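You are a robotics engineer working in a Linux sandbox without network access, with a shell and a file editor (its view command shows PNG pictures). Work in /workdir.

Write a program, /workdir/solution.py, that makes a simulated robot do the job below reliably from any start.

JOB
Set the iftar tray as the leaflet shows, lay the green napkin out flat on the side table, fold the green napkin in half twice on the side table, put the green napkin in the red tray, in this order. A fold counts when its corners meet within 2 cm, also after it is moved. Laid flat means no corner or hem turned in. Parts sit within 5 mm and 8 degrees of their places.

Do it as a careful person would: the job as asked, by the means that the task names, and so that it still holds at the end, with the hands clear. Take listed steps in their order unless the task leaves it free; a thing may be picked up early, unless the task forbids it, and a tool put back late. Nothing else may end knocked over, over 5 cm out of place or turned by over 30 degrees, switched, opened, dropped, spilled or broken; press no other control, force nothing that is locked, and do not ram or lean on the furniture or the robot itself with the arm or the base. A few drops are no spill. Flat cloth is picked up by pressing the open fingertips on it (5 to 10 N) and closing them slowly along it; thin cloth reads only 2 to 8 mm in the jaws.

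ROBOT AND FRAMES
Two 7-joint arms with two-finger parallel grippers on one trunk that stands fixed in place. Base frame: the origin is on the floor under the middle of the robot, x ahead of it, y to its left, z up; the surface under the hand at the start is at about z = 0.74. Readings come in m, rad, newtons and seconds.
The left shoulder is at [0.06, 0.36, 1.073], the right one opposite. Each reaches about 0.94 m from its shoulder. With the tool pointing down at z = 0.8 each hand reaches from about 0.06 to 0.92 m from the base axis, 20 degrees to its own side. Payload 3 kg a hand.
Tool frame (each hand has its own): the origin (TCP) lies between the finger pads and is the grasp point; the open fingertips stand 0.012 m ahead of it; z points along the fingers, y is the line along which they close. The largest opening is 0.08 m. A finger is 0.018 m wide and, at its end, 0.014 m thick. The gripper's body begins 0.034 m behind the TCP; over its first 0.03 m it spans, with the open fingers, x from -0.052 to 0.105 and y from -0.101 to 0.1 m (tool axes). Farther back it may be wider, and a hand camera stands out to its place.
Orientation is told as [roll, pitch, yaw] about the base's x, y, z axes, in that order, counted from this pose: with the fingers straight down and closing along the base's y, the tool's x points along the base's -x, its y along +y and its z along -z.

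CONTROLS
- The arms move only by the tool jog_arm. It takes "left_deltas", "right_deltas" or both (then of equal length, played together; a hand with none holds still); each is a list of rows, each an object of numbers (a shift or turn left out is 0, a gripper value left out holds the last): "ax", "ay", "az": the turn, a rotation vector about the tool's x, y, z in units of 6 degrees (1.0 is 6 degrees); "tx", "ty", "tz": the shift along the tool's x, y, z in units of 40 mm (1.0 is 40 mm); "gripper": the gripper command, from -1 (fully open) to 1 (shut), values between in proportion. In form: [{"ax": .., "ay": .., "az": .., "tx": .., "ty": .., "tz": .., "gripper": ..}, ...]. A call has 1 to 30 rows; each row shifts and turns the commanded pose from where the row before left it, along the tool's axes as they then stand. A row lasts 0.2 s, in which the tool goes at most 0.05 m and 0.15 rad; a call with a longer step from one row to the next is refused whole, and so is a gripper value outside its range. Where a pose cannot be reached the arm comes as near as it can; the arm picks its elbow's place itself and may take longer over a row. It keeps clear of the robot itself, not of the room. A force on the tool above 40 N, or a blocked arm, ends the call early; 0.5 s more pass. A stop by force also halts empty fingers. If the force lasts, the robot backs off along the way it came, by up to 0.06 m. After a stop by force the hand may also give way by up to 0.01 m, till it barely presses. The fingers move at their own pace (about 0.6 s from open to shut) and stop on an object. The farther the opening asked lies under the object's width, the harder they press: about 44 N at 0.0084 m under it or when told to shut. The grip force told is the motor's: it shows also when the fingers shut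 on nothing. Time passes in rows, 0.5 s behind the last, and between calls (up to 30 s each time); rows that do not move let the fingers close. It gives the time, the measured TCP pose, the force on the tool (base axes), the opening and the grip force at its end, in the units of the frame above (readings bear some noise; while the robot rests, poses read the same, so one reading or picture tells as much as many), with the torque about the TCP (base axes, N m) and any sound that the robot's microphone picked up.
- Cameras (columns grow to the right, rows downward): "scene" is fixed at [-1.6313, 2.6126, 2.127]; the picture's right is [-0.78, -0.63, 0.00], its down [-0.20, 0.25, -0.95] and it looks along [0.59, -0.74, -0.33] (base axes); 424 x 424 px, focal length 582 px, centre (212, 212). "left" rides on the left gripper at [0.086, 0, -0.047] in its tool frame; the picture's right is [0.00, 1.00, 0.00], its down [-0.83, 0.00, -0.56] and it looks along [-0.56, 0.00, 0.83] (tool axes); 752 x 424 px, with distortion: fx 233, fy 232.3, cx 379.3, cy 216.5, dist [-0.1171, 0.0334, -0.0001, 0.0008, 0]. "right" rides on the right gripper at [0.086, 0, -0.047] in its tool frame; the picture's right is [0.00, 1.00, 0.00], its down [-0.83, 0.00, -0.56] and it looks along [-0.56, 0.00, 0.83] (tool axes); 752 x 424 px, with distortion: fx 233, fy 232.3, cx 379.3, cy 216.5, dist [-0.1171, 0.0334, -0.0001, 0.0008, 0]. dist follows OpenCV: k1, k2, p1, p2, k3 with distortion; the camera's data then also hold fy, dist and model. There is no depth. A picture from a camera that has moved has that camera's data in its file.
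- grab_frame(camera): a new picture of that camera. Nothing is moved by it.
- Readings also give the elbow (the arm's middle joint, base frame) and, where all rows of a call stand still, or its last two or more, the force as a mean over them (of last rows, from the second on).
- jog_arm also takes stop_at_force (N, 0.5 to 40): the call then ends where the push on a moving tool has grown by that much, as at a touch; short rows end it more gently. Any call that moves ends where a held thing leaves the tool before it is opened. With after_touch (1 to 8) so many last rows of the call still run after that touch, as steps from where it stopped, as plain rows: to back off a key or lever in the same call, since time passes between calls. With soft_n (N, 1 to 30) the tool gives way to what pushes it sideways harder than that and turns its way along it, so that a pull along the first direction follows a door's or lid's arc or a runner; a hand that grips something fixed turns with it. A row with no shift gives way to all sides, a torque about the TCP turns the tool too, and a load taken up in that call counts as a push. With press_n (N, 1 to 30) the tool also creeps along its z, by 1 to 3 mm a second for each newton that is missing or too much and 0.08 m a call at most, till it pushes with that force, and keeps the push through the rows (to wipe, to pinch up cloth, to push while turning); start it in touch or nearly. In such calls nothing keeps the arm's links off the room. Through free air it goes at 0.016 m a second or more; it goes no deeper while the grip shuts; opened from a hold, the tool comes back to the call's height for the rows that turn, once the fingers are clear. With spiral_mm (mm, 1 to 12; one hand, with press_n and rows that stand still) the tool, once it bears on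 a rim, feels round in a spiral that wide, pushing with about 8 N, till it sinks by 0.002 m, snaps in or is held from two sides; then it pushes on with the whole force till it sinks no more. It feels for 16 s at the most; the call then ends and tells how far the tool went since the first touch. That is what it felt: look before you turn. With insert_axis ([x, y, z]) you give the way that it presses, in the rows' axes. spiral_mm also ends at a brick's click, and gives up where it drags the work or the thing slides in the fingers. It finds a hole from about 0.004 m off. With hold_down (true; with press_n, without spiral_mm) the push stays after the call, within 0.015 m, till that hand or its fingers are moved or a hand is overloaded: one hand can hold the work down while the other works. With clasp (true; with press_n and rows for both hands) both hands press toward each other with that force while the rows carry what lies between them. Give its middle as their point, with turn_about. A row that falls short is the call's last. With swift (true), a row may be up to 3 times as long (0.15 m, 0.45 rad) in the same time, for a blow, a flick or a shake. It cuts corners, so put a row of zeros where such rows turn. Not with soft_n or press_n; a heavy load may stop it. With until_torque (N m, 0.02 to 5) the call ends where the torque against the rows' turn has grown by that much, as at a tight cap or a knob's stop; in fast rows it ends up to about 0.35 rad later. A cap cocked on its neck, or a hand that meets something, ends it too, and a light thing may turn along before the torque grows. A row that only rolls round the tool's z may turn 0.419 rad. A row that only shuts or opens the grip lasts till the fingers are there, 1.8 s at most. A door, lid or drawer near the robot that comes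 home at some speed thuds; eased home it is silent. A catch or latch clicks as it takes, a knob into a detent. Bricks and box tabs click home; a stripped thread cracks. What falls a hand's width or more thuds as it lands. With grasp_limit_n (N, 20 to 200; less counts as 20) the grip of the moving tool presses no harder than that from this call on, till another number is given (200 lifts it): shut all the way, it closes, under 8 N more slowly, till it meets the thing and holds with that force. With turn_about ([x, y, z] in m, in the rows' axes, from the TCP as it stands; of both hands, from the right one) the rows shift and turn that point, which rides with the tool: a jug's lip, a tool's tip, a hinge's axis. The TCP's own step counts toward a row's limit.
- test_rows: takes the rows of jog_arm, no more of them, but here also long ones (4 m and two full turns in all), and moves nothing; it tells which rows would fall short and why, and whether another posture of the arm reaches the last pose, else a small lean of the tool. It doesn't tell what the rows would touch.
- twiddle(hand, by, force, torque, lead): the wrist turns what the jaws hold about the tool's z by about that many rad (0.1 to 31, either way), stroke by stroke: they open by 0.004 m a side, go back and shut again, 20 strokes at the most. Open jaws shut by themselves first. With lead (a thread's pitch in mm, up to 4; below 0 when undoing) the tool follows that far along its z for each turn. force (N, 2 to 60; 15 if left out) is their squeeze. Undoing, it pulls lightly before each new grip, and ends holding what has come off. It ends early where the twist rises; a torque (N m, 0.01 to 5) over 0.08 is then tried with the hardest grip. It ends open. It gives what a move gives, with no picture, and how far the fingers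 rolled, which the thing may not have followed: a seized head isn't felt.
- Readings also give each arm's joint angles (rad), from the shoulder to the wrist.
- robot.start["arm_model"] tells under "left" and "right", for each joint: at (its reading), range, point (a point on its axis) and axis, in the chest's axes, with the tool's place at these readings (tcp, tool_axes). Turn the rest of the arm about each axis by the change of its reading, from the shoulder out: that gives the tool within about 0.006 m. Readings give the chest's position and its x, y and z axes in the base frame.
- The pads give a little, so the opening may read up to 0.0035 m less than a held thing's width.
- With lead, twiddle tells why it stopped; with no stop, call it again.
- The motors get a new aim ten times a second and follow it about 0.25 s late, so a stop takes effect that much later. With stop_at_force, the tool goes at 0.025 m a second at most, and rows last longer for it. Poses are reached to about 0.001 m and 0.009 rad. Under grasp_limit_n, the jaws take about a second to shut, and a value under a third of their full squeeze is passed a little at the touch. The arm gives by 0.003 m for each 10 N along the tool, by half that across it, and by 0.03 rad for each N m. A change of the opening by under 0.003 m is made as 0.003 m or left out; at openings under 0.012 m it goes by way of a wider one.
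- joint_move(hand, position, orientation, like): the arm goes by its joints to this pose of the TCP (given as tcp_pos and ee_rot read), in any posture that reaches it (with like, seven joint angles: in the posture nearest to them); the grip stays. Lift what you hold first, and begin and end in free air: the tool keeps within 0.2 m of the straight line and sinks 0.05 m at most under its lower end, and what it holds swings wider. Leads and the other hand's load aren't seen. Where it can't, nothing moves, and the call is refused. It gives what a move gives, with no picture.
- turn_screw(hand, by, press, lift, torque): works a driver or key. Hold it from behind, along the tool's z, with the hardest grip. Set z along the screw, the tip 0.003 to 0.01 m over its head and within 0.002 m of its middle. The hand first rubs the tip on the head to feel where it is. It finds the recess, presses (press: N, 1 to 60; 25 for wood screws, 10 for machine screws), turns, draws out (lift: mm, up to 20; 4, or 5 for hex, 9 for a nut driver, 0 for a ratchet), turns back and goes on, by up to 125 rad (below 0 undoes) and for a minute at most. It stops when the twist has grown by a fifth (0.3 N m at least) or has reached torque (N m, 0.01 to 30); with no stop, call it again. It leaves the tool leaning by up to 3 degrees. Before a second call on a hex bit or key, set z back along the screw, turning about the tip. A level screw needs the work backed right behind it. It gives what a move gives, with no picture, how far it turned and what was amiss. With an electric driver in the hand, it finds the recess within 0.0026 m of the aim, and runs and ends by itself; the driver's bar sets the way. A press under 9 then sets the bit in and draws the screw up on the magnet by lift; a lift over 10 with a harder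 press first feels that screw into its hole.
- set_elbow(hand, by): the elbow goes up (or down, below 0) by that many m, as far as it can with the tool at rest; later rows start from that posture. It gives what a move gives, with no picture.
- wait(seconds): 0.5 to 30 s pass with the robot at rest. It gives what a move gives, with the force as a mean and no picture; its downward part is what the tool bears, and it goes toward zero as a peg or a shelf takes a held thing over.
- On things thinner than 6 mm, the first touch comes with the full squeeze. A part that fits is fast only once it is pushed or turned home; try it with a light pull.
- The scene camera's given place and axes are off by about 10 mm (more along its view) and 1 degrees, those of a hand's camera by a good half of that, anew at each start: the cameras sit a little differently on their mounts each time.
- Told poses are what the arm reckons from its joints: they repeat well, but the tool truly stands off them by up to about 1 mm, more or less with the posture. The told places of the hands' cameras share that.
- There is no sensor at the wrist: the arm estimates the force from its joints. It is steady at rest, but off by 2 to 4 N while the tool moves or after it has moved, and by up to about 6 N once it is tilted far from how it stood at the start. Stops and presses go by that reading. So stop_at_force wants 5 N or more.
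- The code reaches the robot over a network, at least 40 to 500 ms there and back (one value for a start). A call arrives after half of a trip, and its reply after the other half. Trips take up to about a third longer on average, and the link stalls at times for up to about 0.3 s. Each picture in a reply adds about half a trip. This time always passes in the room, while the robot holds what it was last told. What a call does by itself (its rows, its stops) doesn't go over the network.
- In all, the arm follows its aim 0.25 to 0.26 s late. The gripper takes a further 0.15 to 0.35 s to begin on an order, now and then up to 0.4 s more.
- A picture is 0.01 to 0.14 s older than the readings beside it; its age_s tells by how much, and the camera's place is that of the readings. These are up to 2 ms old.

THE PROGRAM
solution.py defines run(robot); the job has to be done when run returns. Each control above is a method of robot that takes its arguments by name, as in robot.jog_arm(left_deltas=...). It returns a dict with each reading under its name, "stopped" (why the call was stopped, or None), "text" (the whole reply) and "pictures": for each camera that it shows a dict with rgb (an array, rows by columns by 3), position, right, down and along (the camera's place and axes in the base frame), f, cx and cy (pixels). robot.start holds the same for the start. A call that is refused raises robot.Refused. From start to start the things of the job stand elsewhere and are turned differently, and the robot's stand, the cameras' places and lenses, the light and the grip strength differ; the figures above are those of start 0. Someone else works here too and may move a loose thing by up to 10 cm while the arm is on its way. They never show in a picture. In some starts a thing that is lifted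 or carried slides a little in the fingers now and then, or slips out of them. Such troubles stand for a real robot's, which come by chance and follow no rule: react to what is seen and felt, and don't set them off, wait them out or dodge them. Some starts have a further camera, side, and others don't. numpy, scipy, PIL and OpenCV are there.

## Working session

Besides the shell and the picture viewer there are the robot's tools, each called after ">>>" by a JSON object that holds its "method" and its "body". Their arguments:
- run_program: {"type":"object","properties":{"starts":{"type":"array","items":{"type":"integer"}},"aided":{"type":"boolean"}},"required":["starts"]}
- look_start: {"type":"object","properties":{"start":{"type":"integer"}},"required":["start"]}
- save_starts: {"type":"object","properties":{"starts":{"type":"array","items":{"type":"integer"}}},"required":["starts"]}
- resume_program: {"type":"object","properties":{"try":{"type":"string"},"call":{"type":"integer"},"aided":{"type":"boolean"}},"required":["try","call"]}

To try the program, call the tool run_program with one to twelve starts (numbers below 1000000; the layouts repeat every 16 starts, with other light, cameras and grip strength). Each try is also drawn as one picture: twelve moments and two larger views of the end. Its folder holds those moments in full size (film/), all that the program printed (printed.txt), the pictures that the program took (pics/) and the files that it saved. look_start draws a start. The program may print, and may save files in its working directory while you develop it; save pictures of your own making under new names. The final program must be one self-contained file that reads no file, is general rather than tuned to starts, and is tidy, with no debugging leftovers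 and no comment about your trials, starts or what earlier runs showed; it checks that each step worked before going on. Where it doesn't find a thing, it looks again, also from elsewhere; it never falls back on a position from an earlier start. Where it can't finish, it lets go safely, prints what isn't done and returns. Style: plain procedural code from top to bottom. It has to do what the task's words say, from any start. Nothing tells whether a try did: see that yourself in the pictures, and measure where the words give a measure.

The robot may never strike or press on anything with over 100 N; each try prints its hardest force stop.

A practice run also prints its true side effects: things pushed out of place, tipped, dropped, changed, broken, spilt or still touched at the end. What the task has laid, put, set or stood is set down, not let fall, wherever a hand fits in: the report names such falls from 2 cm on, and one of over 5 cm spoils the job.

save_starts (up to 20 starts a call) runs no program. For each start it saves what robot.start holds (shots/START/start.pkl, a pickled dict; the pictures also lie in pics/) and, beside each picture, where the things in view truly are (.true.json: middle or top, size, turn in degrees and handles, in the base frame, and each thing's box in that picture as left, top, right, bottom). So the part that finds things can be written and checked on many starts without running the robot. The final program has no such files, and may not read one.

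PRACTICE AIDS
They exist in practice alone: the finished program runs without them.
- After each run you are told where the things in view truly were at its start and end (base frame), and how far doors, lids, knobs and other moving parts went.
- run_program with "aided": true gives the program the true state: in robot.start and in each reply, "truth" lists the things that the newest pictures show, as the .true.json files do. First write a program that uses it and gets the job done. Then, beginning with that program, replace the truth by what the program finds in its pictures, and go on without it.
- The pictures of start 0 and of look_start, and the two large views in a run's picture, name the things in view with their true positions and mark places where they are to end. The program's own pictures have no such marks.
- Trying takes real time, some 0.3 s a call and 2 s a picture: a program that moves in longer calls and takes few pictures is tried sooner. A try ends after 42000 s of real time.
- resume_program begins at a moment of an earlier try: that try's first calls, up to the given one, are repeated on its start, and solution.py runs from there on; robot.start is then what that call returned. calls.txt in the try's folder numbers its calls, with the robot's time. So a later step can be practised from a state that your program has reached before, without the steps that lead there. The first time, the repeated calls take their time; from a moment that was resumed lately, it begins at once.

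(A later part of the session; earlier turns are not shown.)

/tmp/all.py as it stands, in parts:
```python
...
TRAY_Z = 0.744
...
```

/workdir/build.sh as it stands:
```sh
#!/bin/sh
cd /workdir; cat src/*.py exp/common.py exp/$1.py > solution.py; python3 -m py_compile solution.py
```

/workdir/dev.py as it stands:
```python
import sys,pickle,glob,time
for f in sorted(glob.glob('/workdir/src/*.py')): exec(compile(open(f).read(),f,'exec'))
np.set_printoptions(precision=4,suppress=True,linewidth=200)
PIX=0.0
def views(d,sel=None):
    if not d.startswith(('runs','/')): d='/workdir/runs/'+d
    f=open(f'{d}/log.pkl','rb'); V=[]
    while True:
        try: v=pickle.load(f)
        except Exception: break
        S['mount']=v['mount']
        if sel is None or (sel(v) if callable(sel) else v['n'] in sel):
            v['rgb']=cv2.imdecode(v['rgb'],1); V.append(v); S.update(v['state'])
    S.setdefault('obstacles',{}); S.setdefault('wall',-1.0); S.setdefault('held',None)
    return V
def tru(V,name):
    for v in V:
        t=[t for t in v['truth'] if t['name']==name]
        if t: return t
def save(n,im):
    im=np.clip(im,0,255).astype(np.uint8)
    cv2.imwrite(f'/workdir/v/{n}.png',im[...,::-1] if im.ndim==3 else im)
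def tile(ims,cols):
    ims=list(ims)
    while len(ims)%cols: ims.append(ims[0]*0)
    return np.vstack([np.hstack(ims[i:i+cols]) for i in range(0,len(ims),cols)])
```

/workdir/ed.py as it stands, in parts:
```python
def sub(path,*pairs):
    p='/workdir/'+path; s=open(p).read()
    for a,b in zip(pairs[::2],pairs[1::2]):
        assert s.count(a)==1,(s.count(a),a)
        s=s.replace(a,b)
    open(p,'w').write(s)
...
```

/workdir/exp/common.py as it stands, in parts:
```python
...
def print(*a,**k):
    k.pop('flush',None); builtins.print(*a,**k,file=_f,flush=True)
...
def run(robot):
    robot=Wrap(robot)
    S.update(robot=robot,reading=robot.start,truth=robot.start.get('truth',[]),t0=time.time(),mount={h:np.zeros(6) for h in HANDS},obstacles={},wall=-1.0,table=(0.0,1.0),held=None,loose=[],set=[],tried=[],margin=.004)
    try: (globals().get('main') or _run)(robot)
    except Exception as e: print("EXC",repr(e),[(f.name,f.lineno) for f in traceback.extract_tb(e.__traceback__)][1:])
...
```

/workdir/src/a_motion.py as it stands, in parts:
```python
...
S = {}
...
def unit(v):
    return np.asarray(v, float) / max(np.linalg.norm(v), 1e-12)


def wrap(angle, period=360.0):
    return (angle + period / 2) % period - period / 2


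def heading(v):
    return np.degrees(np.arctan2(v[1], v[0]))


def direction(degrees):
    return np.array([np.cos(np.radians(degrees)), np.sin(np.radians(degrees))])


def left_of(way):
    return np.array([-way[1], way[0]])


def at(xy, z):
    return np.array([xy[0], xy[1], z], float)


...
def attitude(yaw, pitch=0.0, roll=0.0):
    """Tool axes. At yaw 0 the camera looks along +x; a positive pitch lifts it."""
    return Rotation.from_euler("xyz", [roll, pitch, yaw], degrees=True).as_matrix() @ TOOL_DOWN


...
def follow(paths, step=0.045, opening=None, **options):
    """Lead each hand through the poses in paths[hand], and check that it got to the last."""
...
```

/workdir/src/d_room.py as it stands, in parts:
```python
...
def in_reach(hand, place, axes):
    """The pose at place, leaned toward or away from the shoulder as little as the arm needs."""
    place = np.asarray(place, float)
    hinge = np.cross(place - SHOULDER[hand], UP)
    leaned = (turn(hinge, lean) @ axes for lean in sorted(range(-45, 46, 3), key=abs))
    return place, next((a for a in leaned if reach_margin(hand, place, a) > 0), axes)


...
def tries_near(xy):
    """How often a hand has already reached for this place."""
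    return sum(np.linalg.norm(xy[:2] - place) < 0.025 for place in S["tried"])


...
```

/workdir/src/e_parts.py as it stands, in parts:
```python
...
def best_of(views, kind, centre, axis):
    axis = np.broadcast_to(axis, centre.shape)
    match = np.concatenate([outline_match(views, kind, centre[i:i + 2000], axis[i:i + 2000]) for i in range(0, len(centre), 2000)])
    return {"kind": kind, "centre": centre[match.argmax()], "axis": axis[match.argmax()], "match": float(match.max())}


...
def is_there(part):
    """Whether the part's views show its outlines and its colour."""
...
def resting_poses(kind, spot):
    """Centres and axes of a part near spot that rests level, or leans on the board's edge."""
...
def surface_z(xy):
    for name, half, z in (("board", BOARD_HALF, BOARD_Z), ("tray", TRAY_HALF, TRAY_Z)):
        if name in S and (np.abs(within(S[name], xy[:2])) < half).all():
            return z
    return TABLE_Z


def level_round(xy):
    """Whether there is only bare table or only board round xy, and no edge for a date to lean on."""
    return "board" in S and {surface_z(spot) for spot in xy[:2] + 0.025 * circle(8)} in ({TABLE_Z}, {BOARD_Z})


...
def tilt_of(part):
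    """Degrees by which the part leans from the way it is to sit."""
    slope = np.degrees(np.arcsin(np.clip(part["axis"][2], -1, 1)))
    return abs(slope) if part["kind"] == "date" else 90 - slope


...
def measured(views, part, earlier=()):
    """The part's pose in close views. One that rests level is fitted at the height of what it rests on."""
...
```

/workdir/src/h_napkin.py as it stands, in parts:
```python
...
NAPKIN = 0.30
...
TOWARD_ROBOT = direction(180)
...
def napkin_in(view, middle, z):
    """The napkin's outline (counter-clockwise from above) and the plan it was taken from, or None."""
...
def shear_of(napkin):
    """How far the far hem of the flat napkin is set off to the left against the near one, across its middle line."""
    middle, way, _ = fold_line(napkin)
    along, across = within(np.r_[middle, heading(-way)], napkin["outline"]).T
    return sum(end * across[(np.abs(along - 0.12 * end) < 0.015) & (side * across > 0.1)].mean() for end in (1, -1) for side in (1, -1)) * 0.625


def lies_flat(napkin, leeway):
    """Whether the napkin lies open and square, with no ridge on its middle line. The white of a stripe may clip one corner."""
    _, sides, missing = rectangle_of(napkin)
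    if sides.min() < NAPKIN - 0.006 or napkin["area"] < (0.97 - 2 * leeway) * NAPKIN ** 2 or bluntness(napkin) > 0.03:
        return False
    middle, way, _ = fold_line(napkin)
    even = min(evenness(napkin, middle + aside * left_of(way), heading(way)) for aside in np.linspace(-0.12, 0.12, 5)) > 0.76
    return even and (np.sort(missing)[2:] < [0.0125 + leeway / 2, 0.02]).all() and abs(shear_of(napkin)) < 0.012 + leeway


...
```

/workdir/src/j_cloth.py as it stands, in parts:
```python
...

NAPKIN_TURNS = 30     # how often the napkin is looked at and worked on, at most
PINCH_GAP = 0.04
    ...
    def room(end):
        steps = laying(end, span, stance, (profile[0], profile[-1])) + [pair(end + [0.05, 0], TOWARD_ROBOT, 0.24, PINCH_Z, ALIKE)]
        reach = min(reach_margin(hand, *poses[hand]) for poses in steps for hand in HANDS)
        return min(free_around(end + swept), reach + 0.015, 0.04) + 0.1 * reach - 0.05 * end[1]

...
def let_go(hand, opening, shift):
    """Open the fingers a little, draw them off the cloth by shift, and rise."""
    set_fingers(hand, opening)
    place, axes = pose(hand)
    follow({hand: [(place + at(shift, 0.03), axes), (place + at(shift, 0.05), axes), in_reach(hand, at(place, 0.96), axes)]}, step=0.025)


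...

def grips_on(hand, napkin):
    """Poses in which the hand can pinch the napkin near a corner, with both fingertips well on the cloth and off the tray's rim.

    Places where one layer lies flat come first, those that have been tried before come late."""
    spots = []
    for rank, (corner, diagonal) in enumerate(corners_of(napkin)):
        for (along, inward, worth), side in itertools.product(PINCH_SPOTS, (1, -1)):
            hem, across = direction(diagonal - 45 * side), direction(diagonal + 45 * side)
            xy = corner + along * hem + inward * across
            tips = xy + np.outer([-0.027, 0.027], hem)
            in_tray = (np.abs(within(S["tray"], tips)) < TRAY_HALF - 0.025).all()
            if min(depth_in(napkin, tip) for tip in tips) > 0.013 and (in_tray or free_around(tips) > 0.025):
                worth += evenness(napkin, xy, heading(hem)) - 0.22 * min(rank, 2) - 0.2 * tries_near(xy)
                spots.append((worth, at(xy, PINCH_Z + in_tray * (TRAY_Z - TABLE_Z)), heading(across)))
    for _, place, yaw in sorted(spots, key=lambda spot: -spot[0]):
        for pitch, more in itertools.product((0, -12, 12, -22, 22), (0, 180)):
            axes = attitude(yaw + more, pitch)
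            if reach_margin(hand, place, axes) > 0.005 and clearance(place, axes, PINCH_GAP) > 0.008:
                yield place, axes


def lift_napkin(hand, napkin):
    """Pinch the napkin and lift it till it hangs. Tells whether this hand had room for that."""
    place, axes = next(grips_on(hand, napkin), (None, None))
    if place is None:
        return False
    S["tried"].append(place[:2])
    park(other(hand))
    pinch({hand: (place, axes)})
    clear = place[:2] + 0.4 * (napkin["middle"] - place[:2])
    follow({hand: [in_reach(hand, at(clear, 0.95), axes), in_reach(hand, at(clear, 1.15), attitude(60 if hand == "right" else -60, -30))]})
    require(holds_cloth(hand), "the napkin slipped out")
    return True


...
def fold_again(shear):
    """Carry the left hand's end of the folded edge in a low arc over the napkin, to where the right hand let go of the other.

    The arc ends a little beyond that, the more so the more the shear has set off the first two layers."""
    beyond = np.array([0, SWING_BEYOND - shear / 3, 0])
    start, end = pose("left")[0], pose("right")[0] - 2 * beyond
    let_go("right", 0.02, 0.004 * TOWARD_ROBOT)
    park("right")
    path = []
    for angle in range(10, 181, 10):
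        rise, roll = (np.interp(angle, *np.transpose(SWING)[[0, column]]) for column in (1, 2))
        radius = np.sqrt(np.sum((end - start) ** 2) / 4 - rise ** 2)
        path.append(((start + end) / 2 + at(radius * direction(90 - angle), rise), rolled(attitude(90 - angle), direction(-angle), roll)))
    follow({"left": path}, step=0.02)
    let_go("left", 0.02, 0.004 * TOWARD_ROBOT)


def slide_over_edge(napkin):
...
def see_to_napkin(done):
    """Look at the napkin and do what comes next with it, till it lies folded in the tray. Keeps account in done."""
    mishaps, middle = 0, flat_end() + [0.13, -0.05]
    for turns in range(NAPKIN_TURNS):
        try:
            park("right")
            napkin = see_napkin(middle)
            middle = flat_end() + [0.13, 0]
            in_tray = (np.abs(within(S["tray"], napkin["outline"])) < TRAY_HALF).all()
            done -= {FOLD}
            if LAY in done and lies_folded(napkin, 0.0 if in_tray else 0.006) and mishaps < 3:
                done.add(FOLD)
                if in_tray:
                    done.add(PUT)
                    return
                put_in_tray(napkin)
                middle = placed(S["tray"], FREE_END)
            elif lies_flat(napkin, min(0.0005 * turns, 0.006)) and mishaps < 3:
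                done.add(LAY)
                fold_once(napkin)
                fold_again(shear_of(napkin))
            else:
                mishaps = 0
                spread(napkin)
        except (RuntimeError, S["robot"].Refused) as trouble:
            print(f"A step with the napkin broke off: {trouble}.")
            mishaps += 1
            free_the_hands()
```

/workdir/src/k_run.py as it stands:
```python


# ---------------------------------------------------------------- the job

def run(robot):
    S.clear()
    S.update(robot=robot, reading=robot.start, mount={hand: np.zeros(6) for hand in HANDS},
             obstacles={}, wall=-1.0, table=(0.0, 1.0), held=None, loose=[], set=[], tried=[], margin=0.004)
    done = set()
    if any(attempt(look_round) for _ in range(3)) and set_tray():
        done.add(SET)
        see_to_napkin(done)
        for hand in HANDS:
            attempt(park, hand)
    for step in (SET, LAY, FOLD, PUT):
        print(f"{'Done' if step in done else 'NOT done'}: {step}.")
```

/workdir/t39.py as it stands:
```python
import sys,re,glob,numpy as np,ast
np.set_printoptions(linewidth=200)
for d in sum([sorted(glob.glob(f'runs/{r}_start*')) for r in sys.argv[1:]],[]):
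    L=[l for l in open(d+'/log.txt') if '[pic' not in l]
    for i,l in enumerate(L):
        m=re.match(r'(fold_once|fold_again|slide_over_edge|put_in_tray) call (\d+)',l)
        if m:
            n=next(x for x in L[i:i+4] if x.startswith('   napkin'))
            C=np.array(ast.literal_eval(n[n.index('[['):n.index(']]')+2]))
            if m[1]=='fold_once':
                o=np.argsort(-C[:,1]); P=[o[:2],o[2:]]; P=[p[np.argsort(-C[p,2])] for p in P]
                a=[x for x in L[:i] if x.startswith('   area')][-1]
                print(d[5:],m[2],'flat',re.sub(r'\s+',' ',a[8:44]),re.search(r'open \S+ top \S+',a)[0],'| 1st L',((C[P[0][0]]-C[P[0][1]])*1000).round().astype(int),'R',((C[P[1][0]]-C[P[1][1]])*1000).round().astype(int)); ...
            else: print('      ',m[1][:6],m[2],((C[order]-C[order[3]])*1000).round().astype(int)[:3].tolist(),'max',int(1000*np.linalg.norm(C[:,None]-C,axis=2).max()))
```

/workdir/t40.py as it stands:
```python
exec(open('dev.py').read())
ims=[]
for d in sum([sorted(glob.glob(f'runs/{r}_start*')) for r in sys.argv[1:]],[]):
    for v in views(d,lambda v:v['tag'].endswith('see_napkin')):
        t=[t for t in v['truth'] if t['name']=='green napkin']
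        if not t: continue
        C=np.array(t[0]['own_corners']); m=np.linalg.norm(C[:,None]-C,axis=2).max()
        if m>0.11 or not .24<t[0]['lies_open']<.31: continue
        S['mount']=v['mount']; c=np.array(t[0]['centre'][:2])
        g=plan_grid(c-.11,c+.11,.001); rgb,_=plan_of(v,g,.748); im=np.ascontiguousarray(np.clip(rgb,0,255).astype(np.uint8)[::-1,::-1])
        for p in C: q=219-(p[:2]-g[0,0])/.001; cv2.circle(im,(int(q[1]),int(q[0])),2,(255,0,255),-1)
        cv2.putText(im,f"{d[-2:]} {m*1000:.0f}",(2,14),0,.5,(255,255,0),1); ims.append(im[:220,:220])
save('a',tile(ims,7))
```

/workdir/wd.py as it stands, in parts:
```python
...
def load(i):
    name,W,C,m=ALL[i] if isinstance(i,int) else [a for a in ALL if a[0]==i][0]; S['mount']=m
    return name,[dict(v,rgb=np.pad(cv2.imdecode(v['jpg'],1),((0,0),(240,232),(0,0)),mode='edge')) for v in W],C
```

```bash
cd /workdir; python t39.py 110 2>&1 | cut -c1-220 | head -40; python t40.py 110 2>&1 | tail -2
```

```text
110_start64 640 flat 0.979 1 [ 0.56 0.175 86.878] [304. open 0.97 top 0.749 | 1st L [ 7 -4  1] R [ 7 -8  1]
       fold_a 654 [[6, 1, 2], [8, -2, 2], [6, -8, 1]] max 10
       slide_ 667 [[7, 0, 1], [8, -2, 2], [6, -9, 1]] max 10
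       put_in 681 [[2, 0, -2], [13, -8, -3], [8, 4, -2]] max 15
110_start66 437 flat 0.979 1 [ 0.581 0.129 -89.789] [3 open 0.98 top 0.748 | 1st L [-18   2   0] R [3 1 0]
       fold_a 452 [[21, 24, 1], [4, -11, 0], [4, 0, 1]] max 38
110_start67 383 flat 0.982 1 [0.477 0.364 2.11 ] [305. 30 open 0.99 top 0.749 | 1st L [-2  4  0] R [-1  0  0]
       fold_a 396 [[6, 5, 1], [2, 2, 0], [-2, 1, -1]] max 9
       slide_ 409 [[6, 5, 1], [2, 1, 0], [-1, 1, -1]] max 8
       put_in 423 [[6, -14, -1], [4, -10, 0], [2, -3, 1]] max 15
110_start69 486 flat 0.997 1 [0.501 0.32 0.42 ] [303. 30 open 0.99 top 0.751 | 1st L [ 0 -6 11] R [ 3 -3  1]
       fold_a 500 [[2, 3, 2], [5, 0, 5], [2, -4, 1]] max 7
       slide_ 513 [[2, 3, 2], [5, 1, 5], [2, -4, 1]] max 7
       put_in 527 [[-1, -3, -3], [8, -9, -4], [3, 1, -1]] max 12
110_start70 497 flat 0.982 1 [ 0.552 0.254 -86.832] [3 open 1.0 top 0.747 | 1st L [-5  4  0] R [ 3 -3  1]
       fold_a 512 [[6, -1, 3], [5, -6, 2], [2, -4, 1]] max 8
       slide_ 526 [[6, -1, 3], [4, -5, 2], [2, -4, 1]] max 6
       put_in 539 [[-1, -7, -2], [0, -2, -1], [-1, 4, -1]] max 11
110_start72 415 flat 0.977 1 [0.582 0.163 0.646] [303. 30 open 0.98 top 0.749 | 1st L [ 2 -4  1] R [3 2 0]
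       fold_a 428 [[8, 0, 1], [12, 5, 2], [3, 1, 0]] max 13
       slide_ 440 [[8, 0, 1], [12, 5, 2], [4, 2, 0]] max 13
       put_in 454 [[3, -1, -3], [9, -6, -3], [0, 0, -2]] max 11
110_start73 449 flat 0.989 1 [ 0.461 0.367 89.783] [303. open 0.99 top 0.747 | 1st L [-3  1  0] R [8 0 1]
       fold_a 462 [[16, 1, 3], [10, -10, 2], [8, -1, 1]] max 16
       slide_ 474 [[16, 0, 3], [9, -10, 2], [8, -1, 1]] max 16
       put_in 488 [[9, -6, -3], [5, 5, -3], [4, 3, -2]] max 11
110_start74 686 flat 0.983 1 [0.499 0.336 1.975] [306. 30 open 0.99 top 0.747 | 1st L [ 5 -7  1] R [-2  5  0]
       fold_a 700 [[3, 0, 1], [6, 2, 2], [-1, 5, 0]] max 7
       slide_ 712 [[3, 0, 1], [6, 3, 2], [-2, 5, 0]] max 8
       put_in 726 [[0, -3, -2], [3, -9, -2], [2, -5, 0]] max 9
110_start75 1159 flat 0.968 1 [ 0.563 0.2 -5.274] [303. open 0.98 top 0.747 | 1st L [-1  9  1] R [  1 -11   3]
       fold_a 1172 [[22, 0, 0], [20, 9, 0], [-2, -13, 2]] max 31
110_start75 1295 flat 0.966 1 [0.574 0.208 0. ] [305. 30 open 0.98 top 0.75 | 1st L [-3  7  0] R [-1 10  0]
       fold_a 1308 [[9, -1, 4], [5, 1, 1], [-1, 10, 0]] max 15
       slide_ 1320 [[9, 0, 4], [6, 2, 0], [0, 11, 0]] max 14
       put_in 1334 [[19, -10, -2], [2, -2, -1], [2, -9, 1]] max 21
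110_start76 359 flat 0.987 1 [ 0.546 0.273 90. ] [305. open 1.0 top 0.747 | 1st L [-2  4  0] R [ 1 -2  1]
       fold_a 373 [[9, 2, 2], [5, -2, 2], [1, -2, 1]] max 9
       slide_ 387 [[10, 3, 2], [5, -2, 2], [2, -1, 1]] max 10
       put_in 401 [[2, -5, -2], [-1, 1, -2], [-3, 5, 0]] max 11
```

View /workdir/v/a.png

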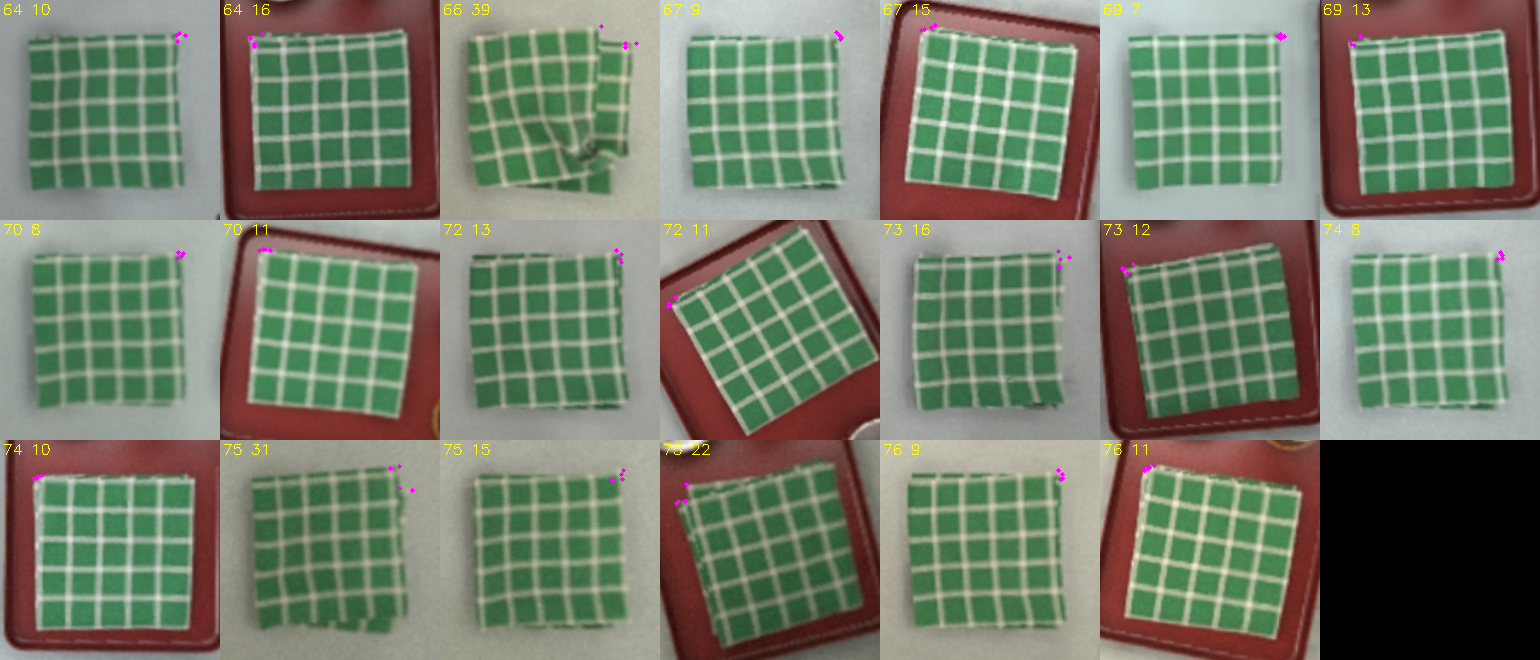

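```bash
cd /workdir; cat > p2.py <<'E'
from ed import *
sub('src/j_cloth.py','''def grips_on(hand, napkin):
''','''def best_corner(napkin):
    """The way from the napkin's middle to the corner by which it is best taken up, or no way.

    Hanging stretches a diagonal, so a sheared napkin is taken by its short one. A fold opens from where its hems meet."""
    if napkin["area"] > 0.88 * NAPKIN ** 2:
        return direction(-135) * (shear_of(napkin) < -0.01)
    return S["hems"]


def grips_on(hand, napkin):
''','''    spots = []
    for rank''','''    spots, best = [], best_corner(napkin)
    for rank''','''- 0.2 * tries_near(xy)
''','''- 0.2 * tries_near(xy)
                worth += 0.6 * unit(corner - napkin["middle"]) @ best
''','''    clear = place[:2] + 0.4 * (napkin["middle"] - place[:2])
    follow({hand: [in_reach(hand, at(clear, 0.95), axes), in_reach(hand, at(clear, 1.15), attitude(60 if hand == "right" else -60, -30))]})
''','''    S["hems"] = np.zeros(2)
    clear, height = place[:2] + 0.4 * (napkin["middle"] - place[:2]), 1.23 if surface_z(place) == TRAY_Z else 1.15
    follow({hand: [in_reach(hand, at(clear, 0.95), axes), in_reach(hand, at(clear, height), attitude(60 if hand == "right" else -60, -30))]})
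''','''    follow({"left": path}, step=0.02)
    let_go("left", 0.02, 0.004 * TOWARD_ROBOT)
''','''    follow({"left": path}, step=0.02)
    S["hems"] = direction(-45)
    let_go("left", 0.02, 0.004 * TOWARD_ROBOT)
''','''    follow({"left": path}, step=0.02)
    let_go("left", 0.02, 0.012 * way)
''','''    follow({"left": path}, step=0.02)
    S["hems"] = unit(left_of(way) - way)
    let_go("left", 0.02, 0.012 * way)
''','min(0.0005 * turns, 0.006)','min(0.0003 * turns, 0.006)','NAPKIN_TURNS = 30 ','NAPKIN_TURNS = 40 ')
sub('src/h_napkin.py','abs(shear_of(napkin)) < 0.012 + leeway','abs(shear_of(napkin)) < 0.0105 + leeway')
sub('src/k_run.py','tried=[], margin=0.004)','tried=[], margin=0.004, hems=np.zeros(2))')
sub('exp/common.py','tried=[],margin=.004)','tried=[],margin=.004,hems=np.zeros(2))')
E
python p2.py; grep -n "margin=" fake.py | head; sed -i 's/margin=\.004)/margin=.004,hems=np.zeros(2))/' fake.py; ./build.sh e24; cat > t51.py <<'E'
exec(open('dev.py').read())
import warnings; warnings.simplefilter('error')
for d in ['runs/110_start71','runs/110_start75','runs/110_start66']:
    S.update(pickle.load(open(d+'/room.pkl','rb'))); out=[]
    for v in views(d,lambda v:v['tag'].endswith('see_napkin')):
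        t=[t for t in v['truth'] if t['name']=='green napkin']
        if not t: continue
        S['mount']=v['mount']; c=np.array(t[0]['centre'][:2]); n=napkin_in(v,c,.742); S['tried']=[]; S['hems']=np.zeros(2)
        if n['area']<.07: continue
        g=next(grips_on('right',n),None)
        out.append(f"{n['area']/.09:.2f} {best_corner(n).round(1)} {None if g is None else (100*(g[0][:2]-n['middle'])).round()}")
    print(d,' | '.join(out))
E
python t51.py 2>&1 | tail -8
python - <<'E'
exec(open('/workdir/dev.py').read())
d='runs/110_start65'
S.update(pickle.load(open('/workdir/'+d+'/set155.pkl','rb')))
V=views(d,lambda v:'look_closer' in v['tag'] and v['n']>60)[:12]
for a,b in zip(V[::2],V[1::2]):
    S['mount']=a['mount']
    for t in [t for t in b['truth'] if t['name']=='date' and t['centre'][1]<-.3]:
        p=measured([a,b],best_of([a,b],'date',*resting_poses('date',np.array(t['centre'][:2])+.002)))
        print(a['n'],level_round(p['centre']),round(p['match'],2),((p['centre']-t['centre'])*1000).round(),round(tilt_of(p)),round(wrap(heading(p['axis'])-t['yaw'],180)),is_there(p))
E
```

```text
31:    r=R(); S.clear(); S.update(robot=r,reading=r.r,truth=T[s],obstacles={},held=None,loose=[],set=[],tried=[],margin=.004); true_room(); t=time.time()
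Exception ignored in: <_io.FileIO name='runs/110_start66/log.pkl' mode='rb' closefd=True>
Traceback (most recent call last):
  File "/workdir/t51.py", line 5, in <module>
    for v in views(d,lambda v:v['tag'].endswith('see_napkin')):
ResourceWarning: unclosed file <_io.BufferedReader name='runs/110_start66/log.pkl'>
runs/110_start71 0.97 [-0.7 -0.7] [ -9. -12.] | 0.98 [-0.7 -0.7] [ -8. -12.] | 0.91 [-0.7 -0.7] [ -6. -11.] | 0.97 [-0.7 -0.7] [-10.  -9.] | 0.92 [-0.7 -0.7] [-12.  -7.] | 0.90 [-0. -0.] [12. -8.]
runs/110_start75 0.88 [-0.7 -0.7] [-10.  -9.] | 0.97 [-0.7 -0.7] [ -9. -11.] | 0.95 [-0.7 -0.7] [ -9. -11.] | 0.94 [-0.7 -0.7] [ -9. -11.] | 0.97 [-0.7 -0.7] [ -9. -11.] | 0.94 [-0.7 -0.7] [-12.  -7.] | 0.97 [-0.7 -0.7] [-12.  -7.] | 0.97 [-0.7 -0.7] [-12.  -9.]
runs/110_start66 0.98 [-0. -0.] [-12.  -9.] | 0.96 [-0.7 -0.7] [ -9. -11.] | 0.96 [-0.7 -0.7] [-10. -11.] | 0.92 [-0. -0.] [9. 8.]
61 True 0.42 [-1. -0. -0.] 0 -2 True
61 True 0.43 [ 0.  0. -0.] 0 0 True
69 True 0.35 [ 0.  1. -0.] 0 -3 True
69 True 0.45 [ 0.  0. -0.] 0 1 True
73 True 0.4 [-1. -1. -0.] 0 0 True
73 True 0.46 [ 0.  0. -0.] 0 2 True
77 True 0.43 [-1. -0. -0.] 0 0 True
77 True 0.44 [ 0.  0. -0.] 0 0 True
79 True 0.43 [-1.  0. -0.] 0 0 True
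79 True 0.42 [ 0.  0. -0.] 0 1 True
87 True 0.4 [-1. -0. -0.] 0 1 True
87 True 0.45 [ 0.  0. -0.] 0 1 True
```

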